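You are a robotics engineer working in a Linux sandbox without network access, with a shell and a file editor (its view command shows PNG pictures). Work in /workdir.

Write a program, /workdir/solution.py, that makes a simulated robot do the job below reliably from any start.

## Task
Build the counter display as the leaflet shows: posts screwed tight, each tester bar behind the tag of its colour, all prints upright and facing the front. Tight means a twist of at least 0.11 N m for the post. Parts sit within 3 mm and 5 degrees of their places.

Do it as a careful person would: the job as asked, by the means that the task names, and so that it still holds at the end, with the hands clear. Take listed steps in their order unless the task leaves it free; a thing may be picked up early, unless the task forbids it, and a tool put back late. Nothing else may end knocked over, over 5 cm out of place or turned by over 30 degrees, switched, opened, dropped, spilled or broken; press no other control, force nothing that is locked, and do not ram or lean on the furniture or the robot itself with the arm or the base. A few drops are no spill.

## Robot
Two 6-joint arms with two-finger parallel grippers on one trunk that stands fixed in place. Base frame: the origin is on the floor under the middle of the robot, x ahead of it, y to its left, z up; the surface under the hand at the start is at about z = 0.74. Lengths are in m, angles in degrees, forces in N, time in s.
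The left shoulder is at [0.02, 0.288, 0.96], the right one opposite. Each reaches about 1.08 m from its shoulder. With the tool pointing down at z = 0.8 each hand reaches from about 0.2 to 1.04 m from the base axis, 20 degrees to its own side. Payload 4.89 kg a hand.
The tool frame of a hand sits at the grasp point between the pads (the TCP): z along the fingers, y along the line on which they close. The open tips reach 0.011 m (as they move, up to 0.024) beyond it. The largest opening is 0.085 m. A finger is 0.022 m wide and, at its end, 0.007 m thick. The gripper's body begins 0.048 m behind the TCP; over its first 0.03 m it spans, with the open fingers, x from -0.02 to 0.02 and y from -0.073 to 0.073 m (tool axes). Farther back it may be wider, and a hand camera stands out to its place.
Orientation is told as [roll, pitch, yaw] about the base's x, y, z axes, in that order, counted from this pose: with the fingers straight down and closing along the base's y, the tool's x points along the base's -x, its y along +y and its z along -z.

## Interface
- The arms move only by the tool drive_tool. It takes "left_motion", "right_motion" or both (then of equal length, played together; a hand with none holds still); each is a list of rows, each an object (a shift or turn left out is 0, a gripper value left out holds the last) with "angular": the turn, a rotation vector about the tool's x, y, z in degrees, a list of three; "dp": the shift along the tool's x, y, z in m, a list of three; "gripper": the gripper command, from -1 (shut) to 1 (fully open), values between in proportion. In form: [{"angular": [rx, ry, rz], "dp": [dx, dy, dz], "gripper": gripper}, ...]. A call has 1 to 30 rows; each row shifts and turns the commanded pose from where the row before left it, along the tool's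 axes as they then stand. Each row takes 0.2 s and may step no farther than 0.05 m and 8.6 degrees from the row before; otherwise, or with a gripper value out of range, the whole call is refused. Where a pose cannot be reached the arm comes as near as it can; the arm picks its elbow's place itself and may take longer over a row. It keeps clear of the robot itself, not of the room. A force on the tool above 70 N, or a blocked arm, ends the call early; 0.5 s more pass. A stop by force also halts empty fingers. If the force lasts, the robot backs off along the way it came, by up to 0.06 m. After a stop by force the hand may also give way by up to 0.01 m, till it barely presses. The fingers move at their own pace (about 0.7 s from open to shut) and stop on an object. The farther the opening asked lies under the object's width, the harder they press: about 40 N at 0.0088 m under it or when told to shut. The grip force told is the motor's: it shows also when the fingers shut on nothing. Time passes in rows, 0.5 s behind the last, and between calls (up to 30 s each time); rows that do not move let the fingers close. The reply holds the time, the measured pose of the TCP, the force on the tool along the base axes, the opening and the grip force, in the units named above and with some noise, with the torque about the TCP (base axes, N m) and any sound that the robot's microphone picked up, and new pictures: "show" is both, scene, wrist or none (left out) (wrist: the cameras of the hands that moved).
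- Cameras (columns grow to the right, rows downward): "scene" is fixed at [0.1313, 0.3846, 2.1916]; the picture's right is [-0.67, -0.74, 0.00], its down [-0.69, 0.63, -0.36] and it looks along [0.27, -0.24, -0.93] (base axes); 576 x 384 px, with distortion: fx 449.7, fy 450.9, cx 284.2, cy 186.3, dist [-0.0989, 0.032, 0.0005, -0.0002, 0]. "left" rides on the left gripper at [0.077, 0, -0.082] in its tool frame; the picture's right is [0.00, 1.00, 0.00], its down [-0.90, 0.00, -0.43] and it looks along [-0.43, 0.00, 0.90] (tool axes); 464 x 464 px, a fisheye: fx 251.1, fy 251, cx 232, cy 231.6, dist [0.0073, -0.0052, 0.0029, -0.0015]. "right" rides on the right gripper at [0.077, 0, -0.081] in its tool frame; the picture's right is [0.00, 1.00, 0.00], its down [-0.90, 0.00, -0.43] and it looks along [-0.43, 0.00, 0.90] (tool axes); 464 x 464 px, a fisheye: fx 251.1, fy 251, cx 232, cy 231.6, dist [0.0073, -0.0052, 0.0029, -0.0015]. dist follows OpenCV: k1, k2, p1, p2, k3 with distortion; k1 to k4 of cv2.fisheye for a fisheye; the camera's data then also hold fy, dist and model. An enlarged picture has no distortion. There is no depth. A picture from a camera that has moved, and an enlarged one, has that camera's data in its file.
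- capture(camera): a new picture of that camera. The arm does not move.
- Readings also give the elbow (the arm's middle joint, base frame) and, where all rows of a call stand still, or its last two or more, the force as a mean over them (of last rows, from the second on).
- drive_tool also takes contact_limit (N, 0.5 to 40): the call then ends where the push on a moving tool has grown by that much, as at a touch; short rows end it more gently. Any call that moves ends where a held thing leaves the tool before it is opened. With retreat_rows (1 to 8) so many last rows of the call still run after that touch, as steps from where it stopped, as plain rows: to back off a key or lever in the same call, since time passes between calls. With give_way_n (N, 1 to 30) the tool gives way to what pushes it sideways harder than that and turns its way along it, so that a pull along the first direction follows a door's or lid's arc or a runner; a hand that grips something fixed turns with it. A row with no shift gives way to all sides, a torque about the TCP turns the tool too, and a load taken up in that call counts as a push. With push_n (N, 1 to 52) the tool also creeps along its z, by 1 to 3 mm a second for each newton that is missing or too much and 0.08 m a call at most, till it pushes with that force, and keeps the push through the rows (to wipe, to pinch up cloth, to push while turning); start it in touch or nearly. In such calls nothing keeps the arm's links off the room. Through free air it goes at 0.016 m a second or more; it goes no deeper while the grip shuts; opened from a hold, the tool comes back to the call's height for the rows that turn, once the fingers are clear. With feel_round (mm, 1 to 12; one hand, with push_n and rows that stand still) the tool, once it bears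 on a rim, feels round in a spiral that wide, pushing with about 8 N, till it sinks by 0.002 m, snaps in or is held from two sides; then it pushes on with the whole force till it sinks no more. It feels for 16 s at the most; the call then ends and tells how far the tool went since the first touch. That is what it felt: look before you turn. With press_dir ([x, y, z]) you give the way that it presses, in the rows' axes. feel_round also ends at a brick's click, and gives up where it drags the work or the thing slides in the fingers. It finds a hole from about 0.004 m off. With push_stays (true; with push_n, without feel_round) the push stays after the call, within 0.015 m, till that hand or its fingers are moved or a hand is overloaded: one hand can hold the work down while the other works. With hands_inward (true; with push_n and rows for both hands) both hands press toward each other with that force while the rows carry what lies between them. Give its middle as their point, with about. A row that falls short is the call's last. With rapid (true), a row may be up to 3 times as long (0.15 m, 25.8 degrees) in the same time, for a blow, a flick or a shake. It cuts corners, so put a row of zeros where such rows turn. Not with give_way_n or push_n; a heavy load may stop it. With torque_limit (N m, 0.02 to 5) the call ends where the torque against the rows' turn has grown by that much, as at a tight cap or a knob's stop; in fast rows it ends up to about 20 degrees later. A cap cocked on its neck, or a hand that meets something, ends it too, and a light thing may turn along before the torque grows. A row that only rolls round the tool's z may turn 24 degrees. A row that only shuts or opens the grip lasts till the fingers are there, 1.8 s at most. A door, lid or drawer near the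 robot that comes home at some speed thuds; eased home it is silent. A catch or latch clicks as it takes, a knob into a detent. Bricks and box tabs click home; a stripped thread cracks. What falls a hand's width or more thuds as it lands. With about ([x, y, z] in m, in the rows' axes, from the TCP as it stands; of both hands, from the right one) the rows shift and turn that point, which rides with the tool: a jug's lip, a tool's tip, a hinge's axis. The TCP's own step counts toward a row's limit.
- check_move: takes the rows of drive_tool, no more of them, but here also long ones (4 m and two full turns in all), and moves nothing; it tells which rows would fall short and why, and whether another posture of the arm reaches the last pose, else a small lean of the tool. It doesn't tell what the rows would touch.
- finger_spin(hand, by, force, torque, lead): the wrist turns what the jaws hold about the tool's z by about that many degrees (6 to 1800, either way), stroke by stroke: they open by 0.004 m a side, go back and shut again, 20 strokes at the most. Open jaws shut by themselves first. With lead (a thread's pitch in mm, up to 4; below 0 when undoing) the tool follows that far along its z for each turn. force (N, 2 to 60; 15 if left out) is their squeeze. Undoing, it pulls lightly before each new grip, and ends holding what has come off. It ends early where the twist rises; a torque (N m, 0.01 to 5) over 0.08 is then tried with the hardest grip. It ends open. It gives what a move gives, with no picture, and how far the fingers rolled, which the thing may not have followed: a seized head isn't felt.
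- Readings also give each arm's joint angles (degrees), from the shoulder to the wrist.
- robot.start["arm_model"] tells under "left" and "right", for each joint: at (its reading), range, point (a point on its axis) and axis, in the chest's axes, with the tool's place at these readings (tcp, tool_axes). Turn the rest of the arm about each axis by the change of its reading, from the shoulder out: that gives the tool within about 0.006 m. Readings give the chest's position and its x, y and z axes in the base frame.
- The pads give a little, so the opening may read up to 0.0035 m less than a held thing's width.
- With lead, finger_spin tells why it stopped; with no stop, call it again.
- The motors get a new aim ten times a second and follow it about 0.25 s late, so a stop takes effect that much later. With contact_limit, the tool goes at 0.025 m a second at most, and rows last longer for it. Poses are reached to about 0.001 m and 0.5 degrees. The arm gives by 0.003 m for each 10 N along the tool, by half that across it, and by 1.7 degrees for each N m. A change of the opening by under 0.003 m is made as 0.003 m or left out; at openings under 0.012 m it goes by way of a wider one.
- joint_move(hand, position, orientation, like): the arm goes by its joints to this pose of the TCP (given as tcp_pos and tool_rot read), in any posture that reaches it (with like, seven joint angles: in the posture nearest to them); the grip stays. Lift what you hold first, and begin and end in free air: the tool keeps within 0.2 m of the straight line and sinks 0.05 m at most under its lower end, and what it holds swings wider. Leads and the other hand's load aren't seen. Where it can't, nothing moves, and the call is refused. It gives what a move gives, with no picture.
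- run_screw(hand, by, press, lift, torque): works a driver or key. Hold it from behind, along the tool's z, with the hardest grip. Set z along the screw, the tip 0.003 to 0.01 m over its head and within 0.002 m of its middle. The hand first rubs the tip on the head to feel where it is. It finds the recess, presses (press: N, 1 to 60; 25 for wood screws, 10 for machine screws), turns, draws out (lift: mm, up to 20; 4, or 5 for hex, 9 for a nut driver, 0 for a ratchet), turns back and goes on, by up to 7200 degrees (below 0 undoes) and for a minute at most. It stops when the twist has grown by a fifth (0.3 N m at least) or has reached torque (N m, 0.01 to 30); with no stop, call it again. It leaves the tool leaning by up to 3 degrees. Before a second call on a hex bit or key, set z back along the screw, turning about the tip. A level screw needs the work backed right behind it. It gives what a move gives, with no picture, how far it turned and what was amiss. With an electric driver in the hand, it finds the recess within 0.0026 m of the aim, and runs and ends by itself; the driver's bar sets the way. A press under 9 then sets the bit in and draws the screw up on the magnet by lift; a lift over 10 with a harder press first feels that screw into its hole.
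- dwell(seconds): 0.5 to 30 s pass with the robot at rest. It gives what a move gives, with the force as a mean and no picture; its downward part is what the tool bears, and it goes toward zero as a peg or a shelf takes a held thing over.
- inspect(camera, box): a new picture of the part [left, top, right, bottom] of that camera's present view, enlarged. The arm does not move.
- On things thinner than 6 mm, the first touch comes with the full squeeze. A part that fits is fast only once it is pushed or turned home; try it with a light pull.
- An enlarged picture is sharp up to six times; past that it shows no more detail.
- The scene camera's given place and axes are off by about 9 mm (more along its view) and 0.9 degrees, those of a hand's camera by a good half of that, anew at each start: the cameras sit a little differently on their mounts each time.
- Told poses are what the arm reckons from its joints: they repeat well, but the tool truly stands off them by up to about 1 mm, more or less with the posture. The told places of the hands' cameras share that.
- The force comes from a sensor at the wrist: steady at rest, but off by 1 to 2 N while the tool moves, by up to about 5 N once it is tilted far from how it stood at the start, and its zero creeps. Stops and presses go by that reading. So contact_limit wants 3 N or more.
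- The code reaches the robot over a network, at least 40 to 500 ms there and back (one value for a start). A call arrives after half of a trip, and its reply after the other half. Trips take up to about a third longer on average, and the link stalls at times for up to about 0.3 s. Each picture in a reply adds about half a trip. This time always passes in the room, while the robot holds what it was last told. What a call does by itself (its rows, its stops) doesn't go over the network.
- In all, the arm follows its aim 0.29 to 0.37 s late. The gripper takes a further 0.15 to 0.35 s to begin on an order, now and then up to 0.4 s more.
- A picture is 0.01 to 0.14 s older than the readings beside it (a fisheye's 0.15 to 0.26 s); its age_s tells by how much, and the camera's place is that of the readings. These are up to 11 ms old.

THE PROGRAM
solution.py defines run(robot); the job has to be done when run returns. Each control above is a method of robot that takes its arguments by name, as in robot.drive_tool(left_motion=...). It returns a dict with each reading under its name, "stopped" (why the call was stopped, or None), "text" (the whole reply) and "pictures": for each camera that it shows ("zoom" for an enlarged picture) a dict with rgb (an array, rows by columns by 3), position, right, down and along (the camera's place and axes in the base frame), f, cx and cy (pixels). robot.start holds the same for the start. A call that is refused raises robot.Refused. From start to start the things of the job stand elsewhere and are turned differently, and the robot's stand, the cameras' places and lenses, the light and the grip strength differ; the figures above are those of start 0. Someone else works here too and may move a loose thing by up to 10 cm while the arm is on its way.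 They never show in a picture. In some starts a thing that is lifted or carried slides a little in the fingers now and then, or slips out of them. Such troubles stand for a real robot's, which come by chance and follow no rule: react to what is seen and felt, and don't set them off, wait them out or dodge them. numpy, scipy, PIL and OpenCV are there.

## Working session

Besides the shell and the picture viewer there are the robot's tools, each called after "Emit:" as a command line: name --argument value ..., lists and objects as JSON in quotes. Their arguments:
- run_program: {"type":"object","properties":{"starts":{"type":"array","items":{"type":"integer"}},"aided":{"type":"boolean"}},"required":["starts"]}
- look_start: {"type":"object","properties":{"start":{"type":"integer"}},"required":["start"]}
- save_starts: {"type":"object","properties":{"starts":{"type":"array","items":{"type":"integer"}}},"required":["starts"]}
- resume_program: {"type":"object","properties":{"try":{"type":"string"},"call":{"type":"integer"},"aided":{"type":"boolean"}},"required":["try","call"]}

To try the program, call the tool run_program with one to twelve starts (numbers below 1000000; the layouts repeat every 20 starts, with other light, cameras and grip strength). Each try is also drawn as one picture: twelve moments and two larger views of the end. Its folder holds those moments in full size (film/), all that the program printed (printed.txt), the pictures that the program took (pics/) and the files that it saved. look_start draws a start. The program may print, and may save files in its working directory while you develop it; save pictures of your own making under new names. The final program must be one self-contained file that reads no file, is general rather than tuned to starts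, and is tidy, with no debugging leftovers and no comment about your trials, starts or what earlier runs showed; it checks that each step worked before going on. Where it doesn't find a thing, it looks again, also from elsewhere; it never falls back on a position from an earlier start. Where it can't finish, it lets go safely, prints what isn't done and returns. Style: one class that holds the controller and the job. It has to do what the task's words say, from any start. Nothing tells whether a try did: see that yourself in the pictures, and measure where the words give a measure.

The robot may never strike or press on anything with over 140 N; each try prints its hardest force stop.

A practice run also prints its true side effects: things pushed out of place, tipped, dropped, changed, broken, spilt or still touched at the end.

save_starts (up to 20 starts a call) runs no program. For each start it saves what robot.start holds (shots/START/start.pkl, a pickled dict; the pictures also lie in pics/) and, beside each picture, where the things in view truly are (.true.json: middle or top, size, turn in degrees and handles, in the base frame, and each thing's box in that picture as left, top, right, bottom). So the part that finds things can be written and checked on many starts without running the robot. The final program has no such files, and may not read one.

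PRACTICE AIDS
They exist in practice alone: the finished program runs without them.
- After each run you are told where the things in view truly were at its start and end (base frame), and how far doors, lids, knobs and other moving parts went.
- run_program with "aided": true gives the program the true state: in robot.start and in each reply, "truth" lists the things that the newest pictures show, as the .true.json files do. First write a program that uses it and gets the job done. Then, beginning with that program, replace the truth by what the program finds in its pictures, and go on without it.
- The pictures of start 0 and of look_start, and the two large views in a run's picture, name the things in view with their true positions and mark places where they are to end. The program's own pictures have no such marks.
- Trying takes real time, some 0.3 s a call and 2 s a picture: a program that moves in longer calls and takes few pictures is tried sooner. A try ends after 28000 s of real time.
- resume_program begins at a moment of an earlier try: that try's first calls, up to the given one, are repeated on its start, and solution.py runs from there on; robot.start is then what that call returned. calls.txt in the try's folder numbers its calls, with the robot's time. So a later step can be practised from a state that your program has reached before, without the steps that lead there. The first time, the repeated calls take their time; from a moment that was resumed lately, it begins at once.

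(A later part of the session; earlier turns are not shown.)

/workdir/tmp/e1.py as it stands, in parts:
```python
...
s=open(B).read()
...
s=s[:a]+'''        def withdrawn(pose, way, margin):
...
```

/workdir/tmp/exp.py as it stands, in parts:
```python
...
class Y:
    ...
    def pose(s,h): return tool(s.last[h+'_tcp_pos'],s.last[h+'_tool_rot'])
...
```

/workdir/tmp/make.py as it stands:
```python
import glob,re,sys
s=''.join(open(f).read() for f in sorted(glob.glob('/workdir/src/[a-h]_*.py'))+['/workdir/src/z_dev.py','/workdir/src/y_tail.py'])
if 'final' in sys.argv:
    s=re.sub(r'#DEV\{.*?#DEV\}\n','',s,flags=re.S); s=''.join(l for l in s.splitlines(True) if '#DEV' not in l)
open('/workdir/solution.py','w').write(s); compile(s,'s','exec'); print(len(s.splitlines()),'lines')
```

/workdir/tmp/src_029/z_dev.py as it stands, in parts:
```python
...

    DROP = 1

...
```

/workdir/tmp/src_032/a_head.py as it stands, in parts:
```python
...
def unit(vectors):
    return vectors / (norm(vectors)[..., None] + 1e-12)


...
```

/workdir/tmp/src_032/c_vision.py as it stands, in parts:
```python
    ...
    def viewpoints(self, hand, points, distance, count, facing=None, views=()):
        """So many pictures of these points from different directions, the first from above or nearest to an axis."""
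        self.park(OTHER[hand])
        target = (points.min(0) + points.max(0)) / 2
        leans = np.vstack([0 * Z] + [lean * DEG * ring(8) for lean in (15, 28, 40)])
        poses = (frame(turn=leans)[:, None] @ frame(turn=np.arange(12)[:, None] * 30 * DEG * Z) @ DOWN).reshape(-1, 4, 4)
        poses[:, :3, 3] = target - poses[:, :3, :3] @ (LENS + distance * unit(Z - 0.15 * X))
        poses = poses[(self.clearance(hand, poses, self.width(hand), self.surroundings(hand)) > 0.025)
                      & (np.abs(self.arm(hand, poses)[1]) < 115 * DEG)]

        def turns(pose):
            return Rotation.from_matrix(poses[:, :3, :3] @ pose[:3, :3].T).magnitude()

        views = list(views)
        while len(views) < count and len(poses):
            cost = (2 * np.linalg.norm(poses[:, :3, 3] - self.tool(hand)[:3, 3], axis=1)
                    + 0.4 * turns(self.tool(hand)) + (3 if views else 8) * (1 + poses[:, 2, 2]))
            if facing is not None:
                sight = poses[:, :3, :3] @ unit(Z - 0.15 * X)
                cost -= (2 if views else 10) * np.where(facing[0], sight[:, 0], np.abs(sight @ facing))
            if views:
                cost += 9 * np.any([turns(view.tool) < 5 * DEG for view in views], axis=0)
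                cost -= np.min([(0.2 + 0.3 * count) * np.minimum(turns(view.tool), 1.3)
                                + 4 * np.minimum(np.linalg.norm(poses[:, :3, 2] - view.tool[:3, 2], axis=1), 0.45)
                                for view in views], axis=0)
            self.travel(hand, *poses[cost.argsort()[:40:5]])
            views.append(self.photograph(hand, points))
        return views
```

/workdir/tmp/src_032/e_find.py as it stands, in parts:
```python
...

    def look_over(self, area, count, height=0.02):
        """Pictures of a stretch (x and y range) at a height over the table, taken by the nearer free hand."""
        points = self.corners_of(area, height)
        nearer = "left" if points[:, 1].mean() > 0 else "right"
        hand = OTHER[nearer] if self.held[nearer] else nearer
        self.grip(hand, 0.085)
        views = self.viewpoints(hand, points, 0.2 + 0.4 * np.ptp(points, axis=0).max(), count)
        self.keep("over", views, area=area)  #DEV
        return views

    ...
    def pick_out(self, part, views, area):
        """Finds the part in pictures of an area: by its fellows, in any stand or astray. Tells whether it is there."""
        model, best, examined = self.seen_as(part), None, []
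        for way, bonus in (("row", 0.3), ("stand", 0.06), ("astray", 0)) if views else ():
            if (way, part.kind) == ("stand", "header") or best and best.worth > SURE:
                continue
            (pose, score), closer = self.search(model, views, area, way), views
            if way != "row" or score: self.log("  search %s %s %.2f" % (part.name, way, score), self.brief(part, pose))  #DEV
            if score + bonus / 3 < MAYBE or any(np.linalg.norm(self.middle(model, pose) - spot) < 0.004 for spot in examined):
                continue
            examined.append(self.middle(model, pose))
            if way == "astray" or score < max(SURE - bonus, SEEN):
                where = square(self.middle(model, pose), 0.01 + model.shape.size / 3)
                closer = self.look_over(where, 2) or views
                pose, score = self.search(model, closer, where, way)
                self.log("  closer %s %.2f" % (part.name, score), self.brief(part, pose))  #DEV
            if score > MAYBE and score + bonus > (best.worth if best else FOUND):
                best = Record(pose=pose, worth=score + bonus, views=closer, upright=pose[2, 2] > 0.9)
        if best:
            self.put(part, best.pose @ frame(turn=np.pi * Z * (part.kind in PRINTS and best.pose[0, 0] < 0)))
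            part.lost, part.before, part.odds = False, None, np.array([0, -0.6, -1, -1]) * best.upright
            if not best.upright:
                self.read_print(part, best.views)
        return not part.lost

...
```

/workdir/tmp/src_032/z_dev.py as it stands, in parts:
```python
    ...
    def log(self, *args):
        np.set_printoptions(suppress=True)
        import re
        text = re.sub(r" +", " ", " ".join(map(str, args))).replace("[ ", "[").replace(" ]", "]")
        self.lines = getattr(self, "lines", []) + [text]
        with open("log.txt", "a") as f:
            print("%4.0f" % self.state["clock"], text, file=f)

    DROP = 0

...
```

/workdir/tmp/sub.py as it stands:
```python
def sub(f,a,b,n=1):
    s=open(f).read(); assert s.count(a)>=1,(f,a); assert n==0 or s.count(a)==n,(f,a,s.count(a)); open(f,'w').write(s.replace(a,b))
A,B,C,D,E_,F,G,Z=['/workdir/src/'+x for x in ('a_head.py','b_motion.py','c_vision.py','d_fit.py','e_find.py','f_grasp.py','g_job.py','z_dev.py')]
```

View /workdir/runs/033_start178/film.png

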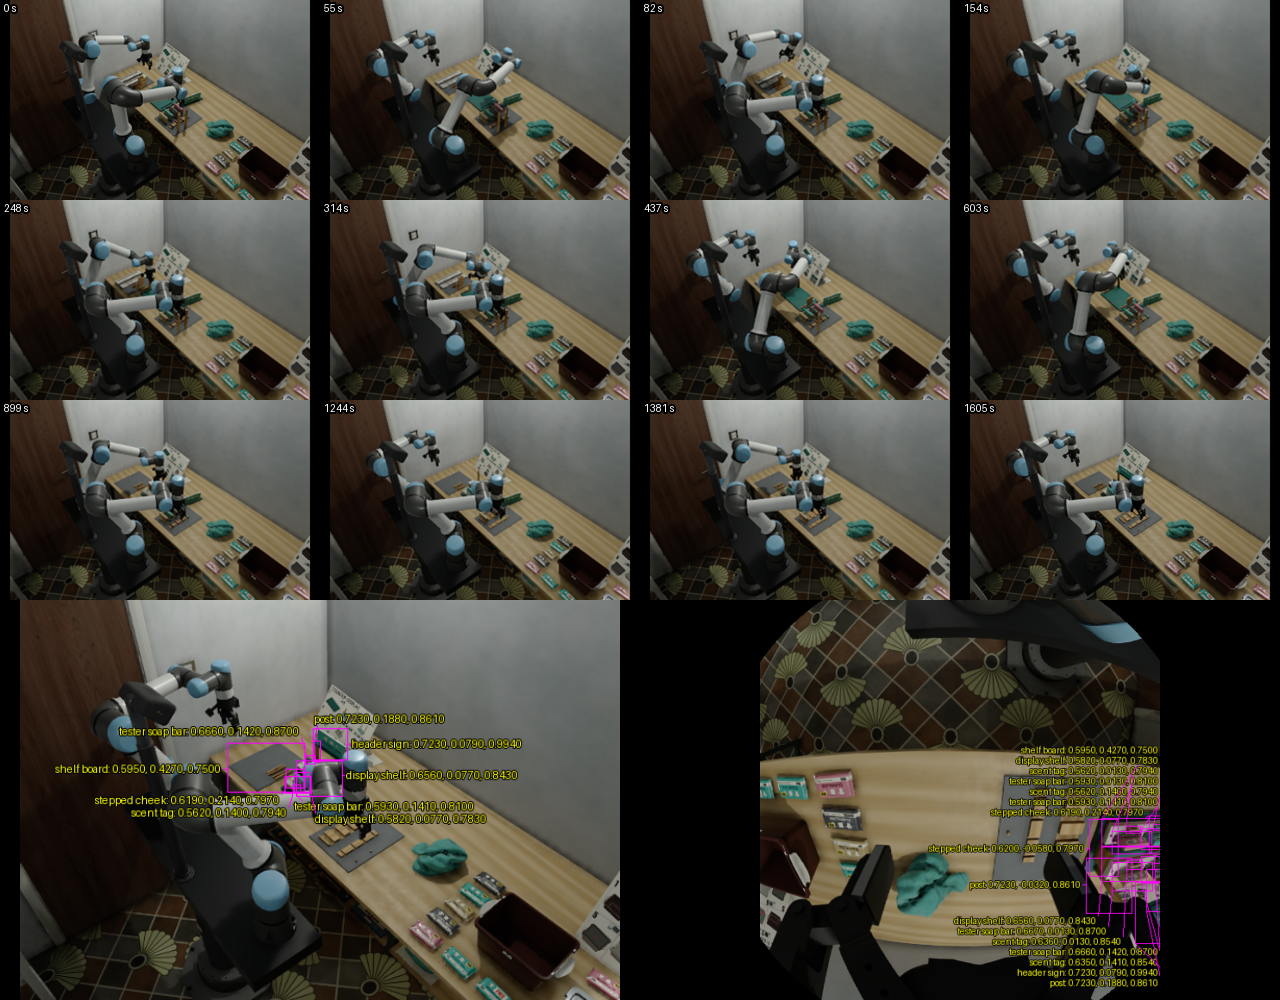

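```bash
cd /workdir; cat src/d_fit.py
```

```text
    # ------------------------------------------------------------------ fitting shapes to pictures

    def likeness(self, view, colour):
        """How much each pixel looks like this colour, from 0 to 1."""
        if colour not in view.likeness:
            near, far, slack, dark, light = COLOURS[colour]
            (red, blue, tone), run = cv2.split(view.hues), np.float32(far) - np.float32(near)
            red, blue = red - near[0], blue - near[1]
            share = np.clip((red * run[0] + blue * run[1]) / (run @ run), 0, 1)
            miss = ((red - share * run[0]) ** 2 + (blue - share * run[1]) ** 2) / slack ** 2
            view.likeness[colour] = np.exp(-0.5 * (miss + ((tone - np.clip(tone, dark, light)) / 0.2) ** 2))
        return view.likeness[colour]

    def others(self, part, *ignored):
        """Boxes of the things whose places are known, but for this one, its members and those named."""
        return self.placed_boxes([t for t in self.things if not any(t is own for own in (part, *part.members, *ignored))])

    def sights(self, views, part):
        """The views, each with a coarse map of how far it sees before the gripper or a thing other than the part."""
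        result = []
        for view in views:
            held, (poses, half) = self.held[view.hand], gripper_boxes(view.width)
            known = self.others(part, held) + ([self.load(held, view.tool @ held.hold)] if held and held is not part else [])
            eye, rays = view.camera[:3, 3], view.rays @ view.camera[:3, :3].T
            depth = np.float32(9 * (view.rays[..., 2] > np.cos(61 * DEG)))
            for pose, size in zip(*joined(known + [(view.tool @ poses[:-1], half[:-1])])):
                away, reach = np.linalg.norm(pose[:3, 3] - eye), np.linalg.norm(size)
                near = rays @ (pose[:3, 3] - eye) > (np.sqrt(away ** 2 - reach ** 2) if away > reach else -1)
                depth[near] = np.minimum(depth[near], ray_box(eye, rays[near], pose, size))
            result.append((view, cv2.erode(depth, np.ones((2, 2)), anchor=(0, 0))))
        return result

    def sample(self, sight, points):
        """Pixels of points, their rows and columns, their distances, and which are in free view."""
        view, depth = sight
        pixels, distance = project(view, points)
        column, row = np.moveaxis(np.clip(pixels + 0.5, 0, view.limit).astype(int), -1, 0)
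        inside = ((pixels > 3) & (pixels < view.limit - 3)).all(-1)
        return pixels, (row, column), distance, inside & (depth[row >> 2, column >> 2] > distance - 0.003)

    def unhidden(self, shape, pose, eye):
        """Which of a shape's edge samples the shape's other pieces don't hide."""
        points = outline(shape, pose, eye)[0]
        free = np.ones(len(points), bool)
        for index, (box, half) in enumerate(zip(*shape.boxes)):
            hidden = ray_box(points, unit(eye - points), pose @ box, half - 0.3 * MM) < np.inf
            free &= ~hidden | (shape.owner == index)
        return free

    def colour_fit(self, part, poses, sights, chosen=slice(None)):
        """For each pose, how well the part's faces show their colours."""
        shape, poses, match, seen = part.shape, np.float32(poses), 0, 0
        spots = carry(poses, shape.spot[chosen])
        facing = carry(poses * np.float32([1, 1, 1, 0]), shape.facing[chosen])
        for sight in sights:
            view = sight[0]
            _, at, distance, free = self.sample(sight, spots)
            weight = free * np.maximum((facing @ np.float32(view.camera[:3, 3]) - dot(spots, facing)) / distance, 0)
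            for colour in set(shape.colour[chosen]):
                image = self.likeness(view, part.colour if colour == "own" else colour)
                match = match + (weight * (shape.colour[chosen] == colour) * image[at]).sum(1)
            seen = seen + weight.sum(1)
        return match / (seen + 0.01 * len(spots[0]))

    def rate(self, part, poses, sights, blur, count=None, like=None, coloured=True):
        """For each pose, from 0 to 1, how well the pictures show the part there, give or take the blur.

        Where all poses are like a given one, hidden edges don't count, and those of a rare direction count more.
        """
        shape, poses, blur, edge, seen, halo, rims = part.shape, np.float32(poses), float(blur), 0, 0, 0, 1e-6
        for sight in sights:
            view, eye = sight[0], sight[0].camera[:3, 3]
            points, along, out, shows, rim = outline(shape, poses, eye, count)
            pixels, at, distance, free = self.sample(sight, points)
            if like is not None:
                free &= self.unhidden(shape, like, eye)[:count]
            run = project(view, points + MM * along)[0] - pixels
            direction = np.round(np.arctan2(run[..., 0], -run[..., 1]) * (8 / np.pi)).astype(int) & 7
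            scale = view.focal[0] / distance
            weight = (shows & free) * np.minimum(norm(run) / (MM * scale), 1) * (np.float32(rim) + 1) / 2
            if like is not None:
                crowd = np.bincount(direction[0], weight[0], 8) @ np.cos((np.arange(8)[:, None] - direction[0]) * np.pi / 8) ** 8
                rarity = 1 / (crowd + 0.1 * weight[0].sum() + 1)
                weight *= np.float32(rarity * weight[0].sum() / (weight[0] @ rarity + 1e-9))
            miss = view.edge_distance[(direction, *at)] / np.maximum(blur * scale, 1.2)
            edge, seen = edge + (weight * np.exp(-0.5 * miss ** 2)).sum(1), seen + weight.sum(1)
            beside = self.sample(sight, points + (0.003 + blur) * out)[1]
            weight = weight * (rim & (shape.owner[:count] >= 0))
            halo = halo + (weight * (1 - self.likeness(view, part.colour or shape.colour[0])[beside])).sum(1)
            rims = rims + weight.sum(1)
        edge = edge / (seen + 0.025 * len(sights) * min(points.shape[1], 400))
        if not coloured:
            return 0.75 * edge
        colour = self.colour_fit(part, poses, sights, slice(count))
        self.terms = edge, colour, halo / rims, seen / points.shape[1] / len(sights)  #DEV
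        return edge * (0.3 + 0.7 * np.sqrt(colour)) * (0.7 + 0.3 * halo / rims)

    def varied(self, pose, pivot, changes):
        """The pose, shifted and turned by rows of six numbers along and about the pivot's axes."""
        return pivot @ frame(changes[..., :3], changes[..., 3:]) @ inverse(pivot) @ pose

    def climb(self, part, pose, sights, pivot, spread, rounds=5):
        """The best pose round the given one, by random samples that draw ever closer together."""
        best, spread = np.zeros((1, 6)), np.array(spread, float)
        blur = max(spread[:3].max(), spread[3:].max() * part.shape.size / 3) / 2
        for _ in range(rounds):
            tried = best[self.random.integers(len(best), size=250)] + self.random.normal(size=(250, 6)) * spread
            tried = np.vstack([best, tried])
            scores = self.rate(part, self.varied(pose, pivot, tried), sights, min(blur, 0.005), 140,
                               self.varied(pose, pivot, best[0]))
            best = tried[np.argsort(-scores)[:8]]
            spread, blur = spread * 0.55, blur * 0.6
        return self.varied(pose, pivot, best[0])

    def edge_matches(self, shape, pose, sight, reach):
        """Points of the shape, the picture's edges within so many pixels of them, and the edges' normals."""
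        view, eye = sight[0], sight[0].camera[:3, 3]
        points, along, _, shows, _ = outline(shape, pose, eye)
        pixels, _, distance, free = self.sample(sight, points)
        run = project(view, points + MM * along)[0] - pixels
        keep = (shows & free & self.unhidden(shape, pose, eye)
                & (np.linalg.norm(run, axis=1) > 0.3 * MM * view.focal[0] / distance))
        points, pixels, run = points[keep], pixels[keep], unit(run[keep])
        normal = run[:, ::-1] * (1, -1)
        if not keep.any():
            return np.zeros((0, 3)), pixels, normal
        steps = np.arange(-reach - 1, reach + 1.1, 0.5)
        profile = np.mean([cv2.remap(view.rgb, np.float32((pixels + k * run)[:, None] + steps[:, None] * normal[:, None]),
                                     None, cv2.INTER_CUBIC) for k in (-1.5, 0, 1.5)], axis=0)
        slope = np.linalg.norm(profile[:, 2:] - profile[:, :-2], axis=2)
        before, here, after = slope[:, :-2], slope[:, 1:-1], slope[:, 2:]
        peaks = (here >= before) & (here > after) & (here > view.faint * (profile.mean((1, 2))[:, None] + 25))
        best = np.arange(len(points)), (np.sqrt(here) * peaks * np.exp(-(steps[2:-2] / reach) ** 2)).argmax(1)
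        offset = steps[2:-2][best[1]] + 0.25 * (before - after)[best] / np.minimum(before - 2 * here + after, -1e-6)[best]
        found = peaks[best]
        return carry(inverse(pose), points[found]), (pixels + offset[:, None] * normal)[found], normal[found]

    def solve(self, misses, start):
        """Robust least squares of misses in pixels, each unknown being expected at 0 give or take 1."""
        x = np.array(start, float)
        for _ in range(4):
            miss = misses(x)
            slopes = np.stack([(misses(x + step) - miss) / 0.01 for step in 0.01 * np.eye(len(x))], 1)
            weighted = slopes.T / (1 + (miss / 0.6) ** 2)
            x -= np.linalg.solve(weighted @ slopes + np.eye(len(x)), weighted @ miss + x)
        return x

    def polish(self, part, pose, sights, pivot, spread, reaches=(3, 2, 2)):
        """The pose, expected within the spread of the given one, that puts the edges on the pictures' own."""
        x = np.zeros(6)
        for reach in reaches:
            matches = [self.edge_matches(part.shape, self.varied(pose, pivot, x * spread), s, reach) for s in sights]

            def misses(x):
                moved = self.varied(pose, pivot, x * spread)
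                return np.concatenate([((project(view, carry(moved, points))[0] - pixels) * normals).sum(1)
                                       for (view, _), (points, pixels, normals) in zip(sights, matches)])
            x = self.solve(misses, x)
        return self.varied(pose, pivot, x * spread)

    def score(self, part, pose, sights, coloured=True):
        return self.rate(part, pose[None], sights, 0.5 * MM, None, pose, coloured)[0]

    def middle(self, part, pose=None):
        return carry(part.pose if pose is None else pose, part.shape.middle[None])[0]

    def refine(self, part, pose, sights, pivot, near, far, sinks=()):
        """The pose and its score: the farther from the given one, the better it has to fit. Sinking costs least."""
        starts = [pose] + [self.climb(part, pose, sights, pivot, far * np.repeat([1, turn], 3)) for turn in (0, 1)]
        starts += [self.climb(part, frame(-sink * Z) @ pose, sights, pivot, near / 2, 3) for sink in sinks]
        fits = [self.polish(part, start, sights, pivot, near) for start in starts]

        def worth(fit):
            shift = (self.middle(part, fit) - self.middle(part, pose)) / MM
            sunk = max(-shift[2], 0) * bool(sinks)
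            aside = np.linalg.norm(shift + sunk * Z)
            return (self.score(part, fit, sights, False) - 0.04 * aside ** 2 / (4 + aside) - 0.002 * sunk
                    - 0.007 * min(sunk, 3) - 0.75 * np.linalg.norm(difference(pose, fit)[1]))

        best = max(fits, key=worth)
        return best, self.score(part, best, sights)

    def settle(self, part, pose, sights, shift, turn, lift=1.0, lean=0.2):
        """Refines the pose of a part at rest, known to so many millimetres and degrees; gives its score too."""
        pivot = frame(carry(pose, part.shape.middle[None] * (1, 1, 0))[0])
        far = np.array([shift * MM, shift * MM, lift * MM, lean * DEG, lean * DEG, turn * DEG])
        return self.refine(part, pose, sights, pivot, np.minimum(far, np.repeat([0.002, 1.5 * DEG], 3)), far)

    def guesses(self, part, sights, area, rest):
        """Poses on a grid over the area, turned every way, where the pictures show the part's colour."""
        shape = part.shape
        pitch = 0.003 if shape.size < 0.1 else 0.005
        grid = np.stack(np.meshgrid(np.arange(*area[:2], pitch), np.arange(*area[2:], pitch), [0]), -1).reshape(-1, 3)
        rest = frame(-self.middle(part, rest) * (1, 1, 0)) @ rest
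        spots = carry(rest, shape.spot)
        radius = np.linalg.norm(spots[:, :2], axis=1)
        core = spots[radius < radius.min() + 0.012][:10]
        alike, seen = 0, 0.5
        for sight in sights:
            _, at, distance, free = self.sample(sight, grid[:, None] + core)
            image = np.max([self.likeness(sight[0], part.colour or colour) for colour in set(shape.colour)], axis=0)
            span = int(shape.size * sight[0].focal[0] / np.median(distance)) + 1
            image = cv2.dilate(image, np.ones((5, 5))) * (1 - 0.7 * cv2.blur(image, (span, span)))
            alike, seen = alike + (image[at] * free).sum(1), seen + free.sum(1)
        places = grid[np.argsort(-alike / seen)[:min(3000, (alike / seen > 0.2).sum() + 1)]]
        turns = 1 if radius.max() < 0.012 else int(shape.size * 180) + 12
        return (frame(places)[:, None] @ frame(turn=np.arange(turns)[:, None] / turns * 2 * np.pi * Z) @ rest).reshape(-1, 4, 4)

    def shortlist(self, part, poses, sights, lift, lean, allowed=lambda poses: poses):
        """Out of many rough poses, the three different ones that fit best when improved by so much lift and lean."""
        poses = best_of(poses, 6000, lambda some: self.rate(part, some, sights, 0.004, 30))
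        poses = allowed(best_of(poses, 3000, lambda some: self.rate(part, some, sights, 0.003, 90)))
        spread, found = [0.003, 0.003, lift * MM, lean * DEG, lean * DEG, 0.008 / part.shape.size], []
        while len(poses) and len(found) < 10:
            pose = self.climb(part, poses[0], sights, frame(self.middle(part, poses[0])), spread, 3)
            found.append((pose, self.rate(part, pose[None], sights, 1.5 * MM, like=pose)[0]))
            poses = poses[self.apart(part, poses, poses[0]) > 0.012]
        return [pose for pose, _ in sorted(found, key=lambda entry: -entry[1])[:3]]

    def flips(self, part, pose):
        """The pose, and the part in the same spot but half round each of its axes."""
        return self.varied(pose, pose @ frame(part.shape.middle), np.pi * np.array([[0, 0, 0, *axis] for axis in (0 * Z, Z, Y, X)]))

    def legibility(self, part, pose, sight):
        """Above 0 if a picture shows the part's print where this pose has it, below 0 if it shows something else."""
        view, total = sight[0], 0
        for x, least, *patches in PRINTS[part.kind]:
            tones, share = [], min(3 * np.sign(x) * pose[:3, 0] @ unit(view.camera[:3, 3] - self.middle(part, pose)) - 0.9, 1)
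            for ranges in patches:
                points = np.vstack([np.mgrid[x:x + 1, y0:y1:9j, z0:z1:6j].reshape(3, -1).T for y0, y1, z0, z1 in ranges])
                _, at, _, free = self.sample(sight, carry(pose, points * MM))
                tones.append(np.log(view.rgb[at][free] + 10))
                share *= free.mean()
            if share > 0.2:
                ink, ground = (np.linalg.norm(tone - np.median(tones[1], axis=0), axis=1) for tone in tones)
                total += 2 * share * ((ink[:, None] > np.maximum(ground, 0.33)).mean() - least)
        return total

    def read_print(self, part, views):
        """Adds what the pictures tell to the odds of each flip; tells whether the part is noted the right way round."""
        if part.kind not in PRINTS:
            return True
        for sight in self.sights(views, part):
            fit = self.settle(part, part.pose, [sight], 1, 1, 1, 1)[0]
            part.odds += [self.legibility(part, pose, sight) for pose in self.flips(part, fit)]
        best = part.odds.argmax()
        self.log("  print", part.name, part.odds.round(2))  #DEV
        part.pose, part.odds = self.flips(part, part.pose)[best], part.odds[np.arange(4) ^ best] - part.odds[best]
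        return best == 0

    def miss(self, part):
        """Notes that the part wasn't to be had where it was thought to be."""
        part.doubts += [] if part.lost else [self.middle(part)]
        part.lost = True

    def doubt(self, part, pose):
        """What a fit loses for lying where the part was sought in vain."""
        return 0.06 * sum(np.linalg.norm(self.middle(part, pose) - spot) < 0.012 for spot in part.doubts)

    def row(self, part):
        """Poses along the row in which the part's fellows stand face to face; none if they don't."""
        fellows = np.reshape([p.pose for p in self.things if p.kind == part.kind and not (p.lost or p.placed)], (-1, 4, 4))
        steps = inverse(fellows)[:, None] @ fellows
        in_line = (np.abs(steps[..., 0, 0]) > np.cos(5 * DEG)) & (np.abs(steps[..., 1:3, 3]).max(-1) < 0.007)
        return (fellows[in_line.sum(1) > 1, None] @ frame(np.arange(-0.12, 0.12, 0.002)[:, None] * X)).reshape(-1, 4, 4)

    def search(self, part, views, area, way):
        """The best pose and its score for a part in an area (x and y range): in a "row", in a "stand" or "astray"."""
        known, sights, rests = self.others(part), self.sights(views, part), self.rests(part, way == "astray")

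        def vacant(poses, slack=0.006):
            if not known or part.kind == "base":
                return poses
            return poses[box_gaps(poses[:, None] @ part.shape.boxes[0], part.shape.boxes[1], *joined(known)).min(1) > -slack]

        poses = self.row(part) if way == "row" else np.concatenate([self.guesses(part, sights, area, rest) for rest in rests])
        poses = best_of(poses, 60000 if part.shape.size < 0.1 else 25000, lambda some: self.colour_fit(part, some, sights, slice(14)))
        lift, lean, result = 3 if way == "astray" or part.kind == "base" else 1, 2.5 * (part.kind in ("header", "shelf")), (None, 0)
        for pose in self.shortlist(part, poses, sights, lift, lean, vacant):
            for flipped in self.flips(part, pose)[:3]:
                if any(flipped[2, :3] @ rest[2, :3] > 0.9 for rest in rests):
                    fit, score = self.settle(part, flipped, sights, 1.5, 1, lift / 2, max(lean, 0.1))
                    score -= self.doubt(part, fit)
                    sunk = part.kind != "base" and carry(fit, part.shape.corners)[:, 2].min() < self.table - 0.007
                    if score > result[1] and len(vacant(fit[None], 0.003)) and not sunk:
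                        result = fit, score
        return result

    def apart(self, part, poses, pose):
        """The farthest that a corner of the part moves between each of the poses and the one."""
        corners = part.shape.corners * ((0, 0, 1) if part.kind == "post" else 1)
        return np.linalg.norm(carry(poses, corners) - carry(pose, corners), axis=-1).max(-1)

    def calibrate(self, hand, count):
        """Finds how the hand's camera really sits on its mount, from several views of the base. Tells whether they agree."""
        base, pivot, matches = self.base, frame(self.base.pose[:3, 3]), []
        views = self.viewpoints(hand, carry(base.pose, base.shape.corners), 0.35, count)
        self.keep("calibrate", views)  #DEV
        for sight in self.sights(views, base):
            fits = [self.climb(base, base.pose, [sight], pivot, np.repeat([shift * MM, 0.7 * DEG], 3), 6) for shift in (4, 8, 8, 12)]
            fits = [self.polish(base, fit, [sight], pivot, np.repeat([0.004, 1.5 * DEG], 3)) for fit in fits]
            scores = [self.score(base, fit, [sight]) for fit in fits]
            if max(scores) > FOUND:
                matches.append((sight[0], *self.edge_matches(base.shape, fits[np.argmax(scores)], sight, 2)))
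        if len(matches) < 3:
            return False

        def unknowns(x):
            """The camera's mount, the base's pose, and how far the tool stood off its told pose in each view."""
            errors = x[12:].reshape(-1, 6)
            return (self.varied(self.mount[hand], frame(LENS), x[:6] * np.repeat([0.005, 0.6 * DEG], 3)),
                    self.varied(base.pose, pivot, x[6:12] * [0.02, 0.02, 0.005, 0, 0, 3 * DEG]),
                    frame(errors[:, :3] * 0.4 * MM, errors[:, 3:] * 0.05 * DEG))

        def misses(x):
            mount, pose, errors = unknowns(x)
            return np.concatenate([((project(view, carry(pose, points), self.camera(view, error @ mount))[0] - pixels) * normals).sum(1)
                                   for error, (view, points, pixels, normals) in zip(errors, matches)])
        x = np.zeros(12 + 6 * len(matches))
        for _ in range(4):
            x = self.solve(misses, x)
        self.log("  calibrated", hand, x[:12].round(2), np.median(np.abs(misses(x))).round(3), np.abs(x[12:]).max().round(1), unknowns(x)[1][:3, 3].round(4))  #DEV
        if np.median(np.abs(misses(x))) > 0.45 or np.abs(x[12:]).max() > 5:
            return False
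        self.mount[hand], base.pose, _ = unknowns(x)
        self.table = base.pose[2, 3]
        return True
```

```bash
cd /workdir/tmp; python - <<'E'
from sub import *
sub(C,"np.where(facing[0], sight[:, 0], np.abs(sight @ facing))","(sight @ X if facing is X else np.abs(sight @ facing))")
sub(E_,"def look_over(self, area, count, height=0.02):","def look_over(self, area, count, height=0.02, facing=None):")
sub(E_,"np.ptp(points, axis=0).max(), count)","np.ptp(points, axis=0).max(), count, facing)")
sub(E_,"closer = self.look_over(where, 2) or views","""closer = self.look_over(where, 2, facing=pose[:3, 0] if part.kind == "header" else None) or views""")
sub(Z,"DROP = 0","DROP = 1")
E
cd ..; python tmp/make.py; grep -n "facing" src/*.py | grep -v "shape.facing" | cut -c1-170
```

```text
1866 lines
src/a_head.py:354:    spot, facing, colour = map(np.array, zip(*[skin[i] for i in order(len(skin))[:120]]))
src/a_head.py:357:                  spot=np.float32(spot * MM), facing=np.float32(facing), colour=colour, boxes=boxes_of(limits), corners=corners,
src/c_vision.py:59:    def viewpoints(self, hand, points, distance, count, facing=None, views=()):
src/c_vision.py:76:            if facing is not None:
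src/c_vision.py:78:                cost -= (2 if views else 10) * (sight @ X if facing is X else np.abs(sight @ facing))
src/d_fit.py:59:            weight = free * np.maximum((facing @ np.float32(view.camera[:3, 3]) - dot(spots, facing)) / distance, 0)
src/e_find.py:14:    def look_over(self, area, count, height=0.02, facing=None):
src/e_find.py:20:        views = self.viewpoints(hand, points, 0.2 + 0.4 * np.ptp(points, axis=0).max(), count, facing)
src/e_find.py:42:                closer = self.look_over(where, 2, facing=pose[:3, 0] if part.kind == "header" else None) or views
src/g_job.py:98:        facing, distance, views, verdicts = Y if part.kind == "cheek" else X, 0.19 + 0.3 * part.shape.size, [], []
src/g_job.py:101:            views = self.viewpoints(hand, carry(part.pose, part.shape.corners), distance, count, facing, views)
```

```bash
cd /workdir/tmp; python - <<'E'
from sub import *
sub(C,"def viewpoints(self, hand, points, distance, count, facing=None, views=()):","def viewpoints(self, hand, points, distance, count, facing=(), views=()):")
sub(C,"the first from above or nearest to an axis.","the first from above or along one of `facing`.")
sub(C,'''            if facing is not None:
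                sight = poses[:, :3, :3] @ unit(Z - 0.15 * X)
                cost -= (2 if views else 10) * (sight @ X if facing is X else np.abs(sight @ facing))
''','''            if facing:
                cost -= (2 if views else 10) * (poses[:, :3, :3] @ unit(Z - 0.15 * X) @ np.transpose(facing)).max(1)
''')
sub(E_,"height=0.02, facing=None):","height=0.02, facing=()):")
sub(E_,'''                closer = self.look_over(where, 2, facing=pose[:3, 0] if part.kind == "header" else None) or views
''','''                closer = self.look_over(where, 2, facing=[pose[:3, 0], -pose[:3, 0]] * (part.kind == "header")) or views
''')
sub(G,'''facing, distance, views, verdicts = Y if part.kind == "cheek" else X, 0.19''','''facing, distance, views, verdicts = [Y, -Y] if part.kind == "cheek" else [X], 0.19''')
E
cd ..; python tmp/make.py
```

```text
1865 lines
```

Emit:
run_program --starts '[198,200,203,206,209,211]' --aided true

```text
start 198: the program ran to its end; ended at 4523 s after 1625 calls; force stops 0; side effects: none; picture: runs/034_start198/film.png
truly, at the start (base frame, m): stepped cheek middle [0.598, 0.36, 0.801], turned -88.0 degrees; stepped cheek middle [0.6, 0.313, 0.801], turned -88.0 degrees; display shelf middle [0.591, 0.522, 0.757], turned 2.0 degrees; tester soap bar middle [0.548, -0.171, 0.78], turned -90.0 degrees; scent tag middle [0.661, -0.272, 0.763], turned -90.0 degrees; tester soap bar middle [0.66, -0.171, 0.78], turned -90.0 degrees; scent tag middle [0.549, -0.272, 0.763], turned -90.0 degrees; display shelf middle [0.595, 0.434, 0.757], turned 2.0 degrees; tester soap bar middle [0.604, -0.171, 0.78], turned -90.0 degrees; scent tag middle [0.493, -0.272, 0.763], turned -90.0 degrees; tester soap bar middle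 [0.492, -0.171, 0.78], turned -90.0 degrees; scent tag middle [0.605, -0.272, 0.763], turned -90.0 degrees; header sign middle [0.83, -0.158, 0.791], turned -9.0 degrees; post middle [0.508, -0.339, 0.851], turned 90.0 degrees; post middle [0.588, -0.339, 0.851], turned 90.0 degrees; goods board middle [0.608, -0.231, 0.751], turned -90.0 degrees
truly, at the end (base frame, m): stepped cheek middle [0.62, -0.057, 0.797], turned -90.0 degrees; stepped cheek middle [0.621, 0.215, 0.797], turned -90.0 degrees; display shelf middle [0.656, 0.079, 0.843], turned -90.0 degrees; tester soap bar middle [0.595, 0.143, 0.81], turned -90.0 degrees; scent tag middle [0.563, 0.144, 0.794], turned -90.0 degrees; tester soap bar middle [0.519, 0.43, 0.758], turned 0.0 degrees; scent tag middle [0.562, 0.016, 0.794], turned -90.0 degrees; display shelf middle [0.583, 0.08, 0.783], turned -90.0 degrees; tester soap bar middle [0.666, 0.144, 0.87], turned -90.0 degrees; scent tag middle [0.636, 0.143, 0.854], turned -90.0 degrees; tester soap bar middle [0.666, 0.015, 0.87], turned -90.0 degrees; scent tag middle [0.636, 0.015, 0.854], turned -89.0 degrees; header sign middle [0.83, -0.158, 0.791], turned -9.0 degrees; post middle [0.508, -0.339, 0.851], turned 90.0 degrees; post middle [0.725, -0.031, 0.861], turned -7.0 degrees; shelf board middle [0.595, 0.428, 0.75], turned -88.0 degrees
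Stopped: nowhere. Not done: header
cpu 687 mem 500 pecks 90  TROUBLE dropped on purpose  TROUBLE dropped on purpose  TROUBLE dropped on purpose  TROUBLE the post doesn't go into its seat  TROUBLE the post doesn't go into its seat  TROUBLE the post doesn't go into its seat

start 200: the program ran to its end; ended at 1733 s after 572 calls; force stops 0; side effects: none; picture: runs/034_start200/film.png
truly, at the start (base frame, m): stepped cheek middle [0.558, 0.281, 0.801], turned -91.0 degrees; stepped cheek middle [0.557, 0.234, 0.801], turned -91.0 degrees; display shelf middle [0.512, 0.472, 0.757], turned -176.0 degrees; tester soap bar middle [0.501, -0.224, 0.78], turned -89.0 degrees; scent tag middle [0.614, -0.324, 0.763], turned -89.0 degrees; tester soap bar middle [0.613, -0.223, 0.78], turned -89.0 degrees; scent tag middle [0.502, -0.325, 0.763], turned -89.0 degrees; display shelf middle [0.56, 0.355, 0.757], turned -1.0 degrees; tester soap bar middle [0.557, -0.224, 0.78], turned -89.0 degrees; scent tag middle [0.446, -0.326, 0.763], turned -89.0 degrees; tester soap bar middle [0.445, -0.225, 0.78], turned -89.0 degrees; scent tag middle [0.558, -0.325, 0.763], turned -89.0 degrees; header sign middle [0.787, -0.341, 0.785], turned -102.0 degrees; post middle [0.462, -0.393, 0.851], turned 91.0 degrees; post middle [0.542, -0.392, 0.851], turned 91.0 degrees; display base middle [0.593, 0.03, 0.756], turned -90.0 degrees
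truly, at the end (base frame, m): stepped cheek middle [0.57, -0.107, 0.797], turned -90.0 degrees; stepped cheek middle [0.57, 0.165, 0.797], turned -90.0 degrees; display shelf middle [0.443, 0.252, 0.757], turned -120.0 degrees; tester soap bar middle [0.501, -0.224, 0.78], turned -89.0 degrees; scent tag middle [0.614, -0.331, 0.764], turned -89.0 degrees; tester soap bar middle [0.613, -0.223, 0.78], turned -89.0 degrees; scent tag middle [0.502, -0.368, 0.761], turned -93.0 degrees; display shelf middle [0.533, 0.029, 0.783], turned -90.0 degrees; tester soap bar middle [0.557, -0.224, 0.78], turned -88.0 degrees; scent tag middle [0.446, -0.323, 0.763], turned -88.0 degrees; tester soap bar middle [0.445, -0.225, 0.78], turned -89.0 degrees; scent tag middle [0.559, -0.327, 0.763], turned -89.0 degrees; header sign middle [0.788, -0.341, 0.785], turned -102.0 degrees; post middle [0.674, -0.081, 0.861], turned 122.0 degrees; post middle [0.674, 0.139, 0.861], turned 164.0 degrees; shelf board middle [0.56, 0.349, 0.75], turned -91.0 degrees
Stopped: no free way for the left hand. Not done: shelf, mint tag, rose tag, charcoal tag, oat tag, mint bar, rose bar, charcoal bar, oat bar, header
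cpu 251 mem 397 pecks 18  TROUBLE dropped on purpose  TROUBLE dropped on purpose  TROUBLE dropped on purpose  TROUBLE dropped on purpose  !stop left [0.034 0.008 -0.061] [0.003 0.003 0.] [0.3609, -0.3251, 0.8758] [11.0, -30.0, -0.2]  !stop left [0.034 0.008 -0.061] [0.003 0.003 0.] [0.3609, -0.3251, 0.8758] [11.0, -30.0, -0.2]

start 203: the program ran to its end; ended at 3453 s after 1257 calls; force stops 0; side effects: show header was dropped, not set down; show cheek was dropped, not set down; show post was dropped, not set down; show shelf was dropped, not set down; show shelf was dropped, not set down; picture: runs/034_start203/film.png
truly, at the start (base frame, m): stepped cheek middle [0.56, 0.258, 0.801], turned -85.0 degrees; stepped cheek middle [0.564, 0.212, 0.801], turned -85.0 degrees; display shelf middle [0.547, 0.42, 0.757], turned 5.0 degrees; tester soap bar middle [0.499, -0.275, 0.78], turned -90.0 degrees; scent tag middle [0.611, -0.376, 0.763], turned -90.0 degrees; tester soap bar middle [0.611, -0.275, 0.78], turned -90.0 degrees; scent tag middle [0.499, -0.376, 0.763], turned -90.0 degrees; display shelf middle [0.554, 0.332, 0.757], turned 5.0 degrees; tester soap bar middle [0.555, -0.275, 0.78], turned -90.0 degrees; scent tag middle [0.443, -0.376, 0.763], turned -90.0 degrees; tester soap bar middle [0.443, -0.275, 0.78], turned -90.0 degrees; scent tag middle [0.555, -0.376, 0.763], turned -90.0 degrees; header sign middle [0.738, -0.366, 0.791], turned -107.0 degrees; post middle [0.458, -0.443, 0.851], turned 90.0 degrees; post middle [0.538, -0.443, 0.851], turned 90.0 degrees; display base middle [0.593, -0.02, 0.756], turned -90.0 degrees
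truly, at the end (base frame, m): stepped cheek middle [0.572, -0.156, 0.797], turned -90.0 degrees; stepped cheek middle [0.571, 0.116, 0.797], turned -90.0 degrees; display shelf middle [0.608, -0.02, 0.843], turned -90.0 degrees; tester soap bar middle [0.545, 0.044, 0.81], turned -90.0 degrees; scent tag middle [0.513, 0.043, 0.794], turned -90.0 degrees; tester soap bar middle [0.544, -0.084, 0.81], turned -90.0 degrees; scent tag middle [0.514, -0.085, 0.794], turned -90.0 degrees; display shelf middle [0.534, -0.021, 0.783], turned -90.0 degrees; tester soap bar middle [0.549, -0.275, 0.781], turned -90.0 degrees; scent tag middle [0.588, 0.043, 0.854], turned -89.0 degrees; tester soap bar middle [0.62, -0.084, 0.87], turned -89.0 degrees; scent tag middle [0.588, -0.084, 0.854], turned -89.0 degrees; header sign middle [0.676, -0.019, 0.994], turned -90.0 degrees; post middle [0.676, -0.129, 0.861], turned -19.0 degrees; post middle [0.674, 0.091, 0.861], turned 7.0 degrees; shelf board middle [0.554, 0.326, 0.75], turned -85.0 degrees
cpu 572 mem 520 pecks 46  TROUBLE dropped on purpose  TROUBLE dropped on purpose  TROUBLE dropped on purpose  TROUBLE dropped on purpose  TROUBLE dropped on purpose  TROUBLE dropped on purpose

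start 206: the program ran to its end; ended at 5348 s after 1826 calls; force stops 0; side effects: show post was dropped, not set down; show bar rose was dropped, not set down; show shelf was dropped, not set down; show header was dropped, not set down; show bar charcoal was dropped, not set down; picture: runs/034_start206/film.png
truly, at the start (base frame, m): stepped cheek middle [0.569, 0.344, 0.801], turned -83.0 degrees; stepped cheek middle [0.575, 0.297, 0.801], turned -83.0 degrees; display shelf middle [0.548, 0.505, 0.757], turned 7.0 degrees; tester soap bar middle [0.502, -0.167, 0.78], turned -91.0 degrees; scent tag middle [0.613, -0.269, 0.763], turned -91.0 degrees; tester soap bar middle [0.614, -0.168, 0.78], turned -91.0 degrees; scent tag middle [0.501, -0.268, 0.763], turned -91.0 degrees; display shelf middle [0.559, 0.418, 0.757], turned 7.0 degrees; tester soap bar middle [0.558, -0.168, 0.78], turned -91.0 degrees; scent tag middle [0.445, -0.268, 0.763], turned -91.0 degrees; tester soap bar middle [0.446, -0.167, 0.78], turned -91.0 degrees; scent tag middle [0.557, -0.269, 0.763], turned -91.0 degrees; header sign middle [0.773, -0.176, 0.791], turned -155.0 degrees; post middle [0.46, -0.335, 0.851], turned 89.0 degrees; post middle [0.54, -0.336, 0.851], turned 89.0 degrees; goods board middle [0.561, -0.228, 0.751], turned -91.0 degrees
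truly, at the end (base frame, m): stepped cheek middle [0.569, -0.043, 0.797], turned -92.0 degrees; stepped cheek middle [0.578, 0.228, 0.797], turned -92.0 degrees; display shelf middle [0.61, 0.091, 0.843], turned -92.0 degrees; tester soap bar middle [0.476, 0.346, 0.778], turned -89.0 degrees; scent tag middle [0.439, -0.043, 0.743], turned -91.0 degrees; tester soap bar middle [0.546, 0.029, 0.81], turned -92.0 degrees; scent tag middle [0.514, 0.031, 0.794], turned -92.0 degrees; display shelf middle [0.536, 0.094, 0.783], turned -92.0 degrees; tester soap bar middle [0.624, 0.155, 0.87], turned -92.0 degrees; scent tag middle [0.592, 0.155, 0.854], turned -91.0 degrees; tester soap bar middle [0.531, -0.163, 0.792], turned 93.0 degrees; scent tag middle [0.588, 0.027, 0.854], turned -92.0 degrees; header sign middle [0.678, 0.089, 0.994], turned -92.0 degrees; post middle [0.674, -0.021, 0.861], turned -11.0 degrees; post middle [0.68, 0.199, 0.861], turned 174.0 degrees; shelf board middle [0.56, 0.412, 0.75], turned -83.0 degrees
cpu 1420 mem 584 pecks 68  TROUBLE dropped on purpose  TROUBLE dropped on purpose  TROUBLE dropped on purpose  TROUBLE dropped on purpose  TROUBLE the post isn't down and tight  TROUBLE the post isn't down and tight

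start 209: the program ran to its end; ended at 1172 s after 364 calls; force stops 0; side effects: show cheek is still touched; picture: runs/034_start209/film.png
truly, at the start (base frame, m): stepped cheek middle [0.529, 0.236, 0.801], turned -92.0 degrees; stepped cheek middle [0.528, 0.189, 0.801], turned -92.0 degrees; display shelf middle [0.564, 0.426, 0.757], turned 0.0 degrees; tester soap bar middle [0.499, -0.274, 0.78], turned -90.0 degrees; scent tag middle [0.611, -0.375, 0.763], turned -90.0 degrees; tester soap bar middle [0.611, -0.274, 0.78], turned -90.0 degrees; scent tag middle [0.499, -0.375, 0.763], turned -90.0 degrees; display shelf middle [0.532, 0.31, 0.757], turned -2.0 degrees; tester soap bar middle [0.555, -0.274, 0.78], turned -90.0 degrees; scent tag middle [0.443, -0.375, 0.763], turned -90.0 degrees; tester soap bar middle [0.443, -0.274, 0.78], turned -90.0 degrees; scent tag middle [0.555, -0.375, 0.763], turned -90.0 degrees; header sign middle [0.823, -0.246, 0.785], turned 97.0 degrees; post middle [0.458, -0.442, 0.851], turned 90.0 degrees; post middle [0.538, -0.442, 0.851], turned 90.0 degrees; display base middle [0.593, -0.02, 0.756], turned -90.0 degrees
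truly, at the end (base frame, m): stepped cheek middle [0.36, -0.451, 1.041], turned -90.0 degrees; stepped cheek middle [0.571, 0.116, 0.797], turned -90.0 degrees; display shelf middle [0.552, 0.438, 0.757], turned 4.0 degrees; tester soap bar middle [0.499, -0.274, 0.78], turned -90.0 degrees; scent tag middle [0.611, -0.375, 0.763], turned -90.0 degrees; tester soap bar middle [0.611, -0.274, 0.78], turned -90.0 degrees; scent tag middle [0.499, -0.375, 0.763], turned -90.0 degrees; display shelf middle [0.527, 0.321, 0.757], turned 2.0 degrees; tester soap bar middle [0.555, -0.274, 0.78], turned -90.0 degrees; scent tag middle [0.443, -0.375, 0.763], turned -90.0 degrees; tester soap bar middle [0.443, -0.274, 0.78], turned -90.0 degrees; scent tag middle [0.555, -0.375, 0.763], turned -90.0 degrees; header sign middle [0.823, -0.246, 0.785], turned 97.0 degrees; post middle [0.458, -0.442, 0.851], turned 90.0 degrees; post middle [0.538, -0.442, 0.851], turned 90.0 degrees; shelf board middle [0.527, 0.316, 0.75], turned -87.0 degrees
Stopped: nowhere. Not done: cheek, post, post, shelf, shelf, mint tag, rose tag, charcoal tag, oat tag, mint bar, rose bar, charcoal bar, oat bar, header
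cpu 326 mem 430 pecks 1  TROUBLE dropped on purpose  TROUBLE dropped on purpose  TROUBLE the cheek has left the fingers  TROUBLE the left hand met something on its way to the cheek  TROUBLE nowhere  TROUBLE the jaws didn't close on the cheek

start 211: the program ran to its end; ended at 3559 s after 1280 calls; force stops 0; side effects: show header was dropped, not set down; show bar charcoal was dropped, not set down; show shelf was dropped, not set down; picture: runs/034_start211/film.png
truly, at the start (base frame, m): stepped cheek middle [0.613, 0.298, 0.801], turned -91.0 degrees; stepped cheek middle [0.612, 0.251, 0.801], turned -91.0 degrees; display shelf middle [0.615, 0.46, 0.757], turned -1.0 degrees; tester soap bar middle [0.547, -0.223, 0.78], turned -87.0 degrees; scent tag middle [0.665, -0.318, 0.763], turned -87.0 degrees; tester soap bar middle [0.659, -0.218, 0.78], turned -87.0 degrees; scent tag middle [0.553, -0.324, 0.763], turned -87.0 degrees; display shelf middle [0.614, 0.372, 0.757], turned -1.0 degrees; tester soap bar middle [0.603, -0.22, 0.78], turned -87.0 degrees; scent tag middle [0.497, -0.327, 0.763], turned -87.0 degrees; tester soap bar middle [0.492, -0.226, 0.78], turned -87.0 degrees; scent tag middle [0.609, -0.321, 0.763], turned -87.0 degrees; header sign middle [0.767, -0.324, 0.793], turned 59.0 degrees; post middle [0.515, -0.393, 0.851], turned 93.0 degrees; post middle [0.595, -0.389, 0.851], turned 93.0 degrees; display base middle [0.643, 0.03, 0.756], turned -90.0 degrees
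truly, at the end (base frame, m): stepped cheek middle [0.621, -0.106, 0.797], turned -90.0 degrees; stepped cheek middle [0.621, 0.166, 0.797], turned -90.0 degrees; display shelf middle [0.656, 0.03, 0.843], turned -90.0 degrees; tester soap bar middle [0.595, 0.095, 0.81], turned -90.0 degrees; scent tag middle [0.564, 0.094, 0.794], turned -90.0 degrees; tester soap bar middle [0.596, -0.036, 0.81], turned -90.0 degrees; scent tag middle [0.583, -0.282, 0.751], turned -135.0 degrees; display shelf middle [0.584, 0.03, 0.783], turned -90.0 degrees; tester soap bar middle [0.668, 0.093, 0.87], turned -90.0 degrees; scent tag middle [0.637, 0.094, 0.854], turned -90.0 degrees; tester soap bar middle [0.486, -0.227, 0.781], turned -87.0 degrees; scent tag middle [0.636, -0.034, 0.854], turned -90.0 degrees; header sign middle [0.724, 0.03, 0.994], turned -90.0 degrees; post middle [0.724, -0.08, 0.861], turned 107.0 degrees; post middle [0.724, 0.14, 0.861], turned 87.0 degrees; shelf board middle [0.614, 0.366, 0.75], turned -91.0 degrees
cpu 868 mem 510 pecks 48  TROUBLE dropped on purpose  TROUBLE dropped on purpose  TROUBLE dropped on purpose  TROUBLE dropped on purpose  TROUBLE dropped on purpose  TROUBLE dropped on purpose
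```

```bash
cd /workdir; cat > tmp/dig.py <<'E'
import sys,glob,re
for d in sorted(glob.glob('/workdir/runs/%s_*'%sys.argv[1])):
    t=open(d+'/log.txt').read(); out=[]
    for sec in re.split(r'\n(?= *\d+ == )',t)[1:]:
        L=sec.splitlines(); name=L[0].split('== ')[1]; tr=[l.split('TROUBLE ')[1] for l in L if 'TROUBLE' in l and 'on purpose' not in l]
        out.append('%s@%s%s%s'%(name,L[0].split()[0],'(%d)'%len(tr) if tr else '','GIVEN' if 'GIVEN' in sec else ''))
    print(d[-12:],', '.join(out))
E
python tmp/dig.py 034
```

```text
034_start198 cheek@177, cheek@360, post@505(5)GIVEN, post@1715, shelf@2023, shelf@2230, mint tag@2392, rose tag@2530, charcoal tag@2676, oat tag@2832, mint bar@3074(1), rose bar@3268(5)GIVEN, charcoal bar@3875, oat bar@4065(1), header@4271(3)
034_start200 cheek@173, cheek@351, post@571, post@915(3), shelf@1390, shelf@1548(7)
034_start203 cheek@226, cheek@429, post@606, post@908, shelf@1253, shelf@1399, mint tag@1552, rose tag@1729, charcoal tag@1863(1), oat tag@2033, mint bar@2194, rose bar@2349, charcoal bar@2486(2)GIVEN, oat bar@2744, header@2880, rose bar@3255(1)
034_start206 cheek@217, cheek@389, post@509, post@795(2), shelf@1215, shelf@1330, mint tag@1482(5)GIVEN, rose tag@1950(2), charcoal tag@2340, oat tag@2538, mint bar@2650(5)GIVEN, rose bar@2831(3), charcoal bar@3223(5)GIVEN, oat bar@4288(2)GIVEN, header@5083
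034_start209 cheek@184, cheek@367(5)
034_start211 cheek@179, cheek@355, post@490, post@766, shelf@996, shelf@1146, mint tag@1287, rose tag@1432(5)GIVEN, charcoal tag@1872(1), oat tag@2080(1), mint bar@2377(1), rose bar@2580, charcoal bar@2803(1), oat bar@3080(2)GIVEN, header@3325
```

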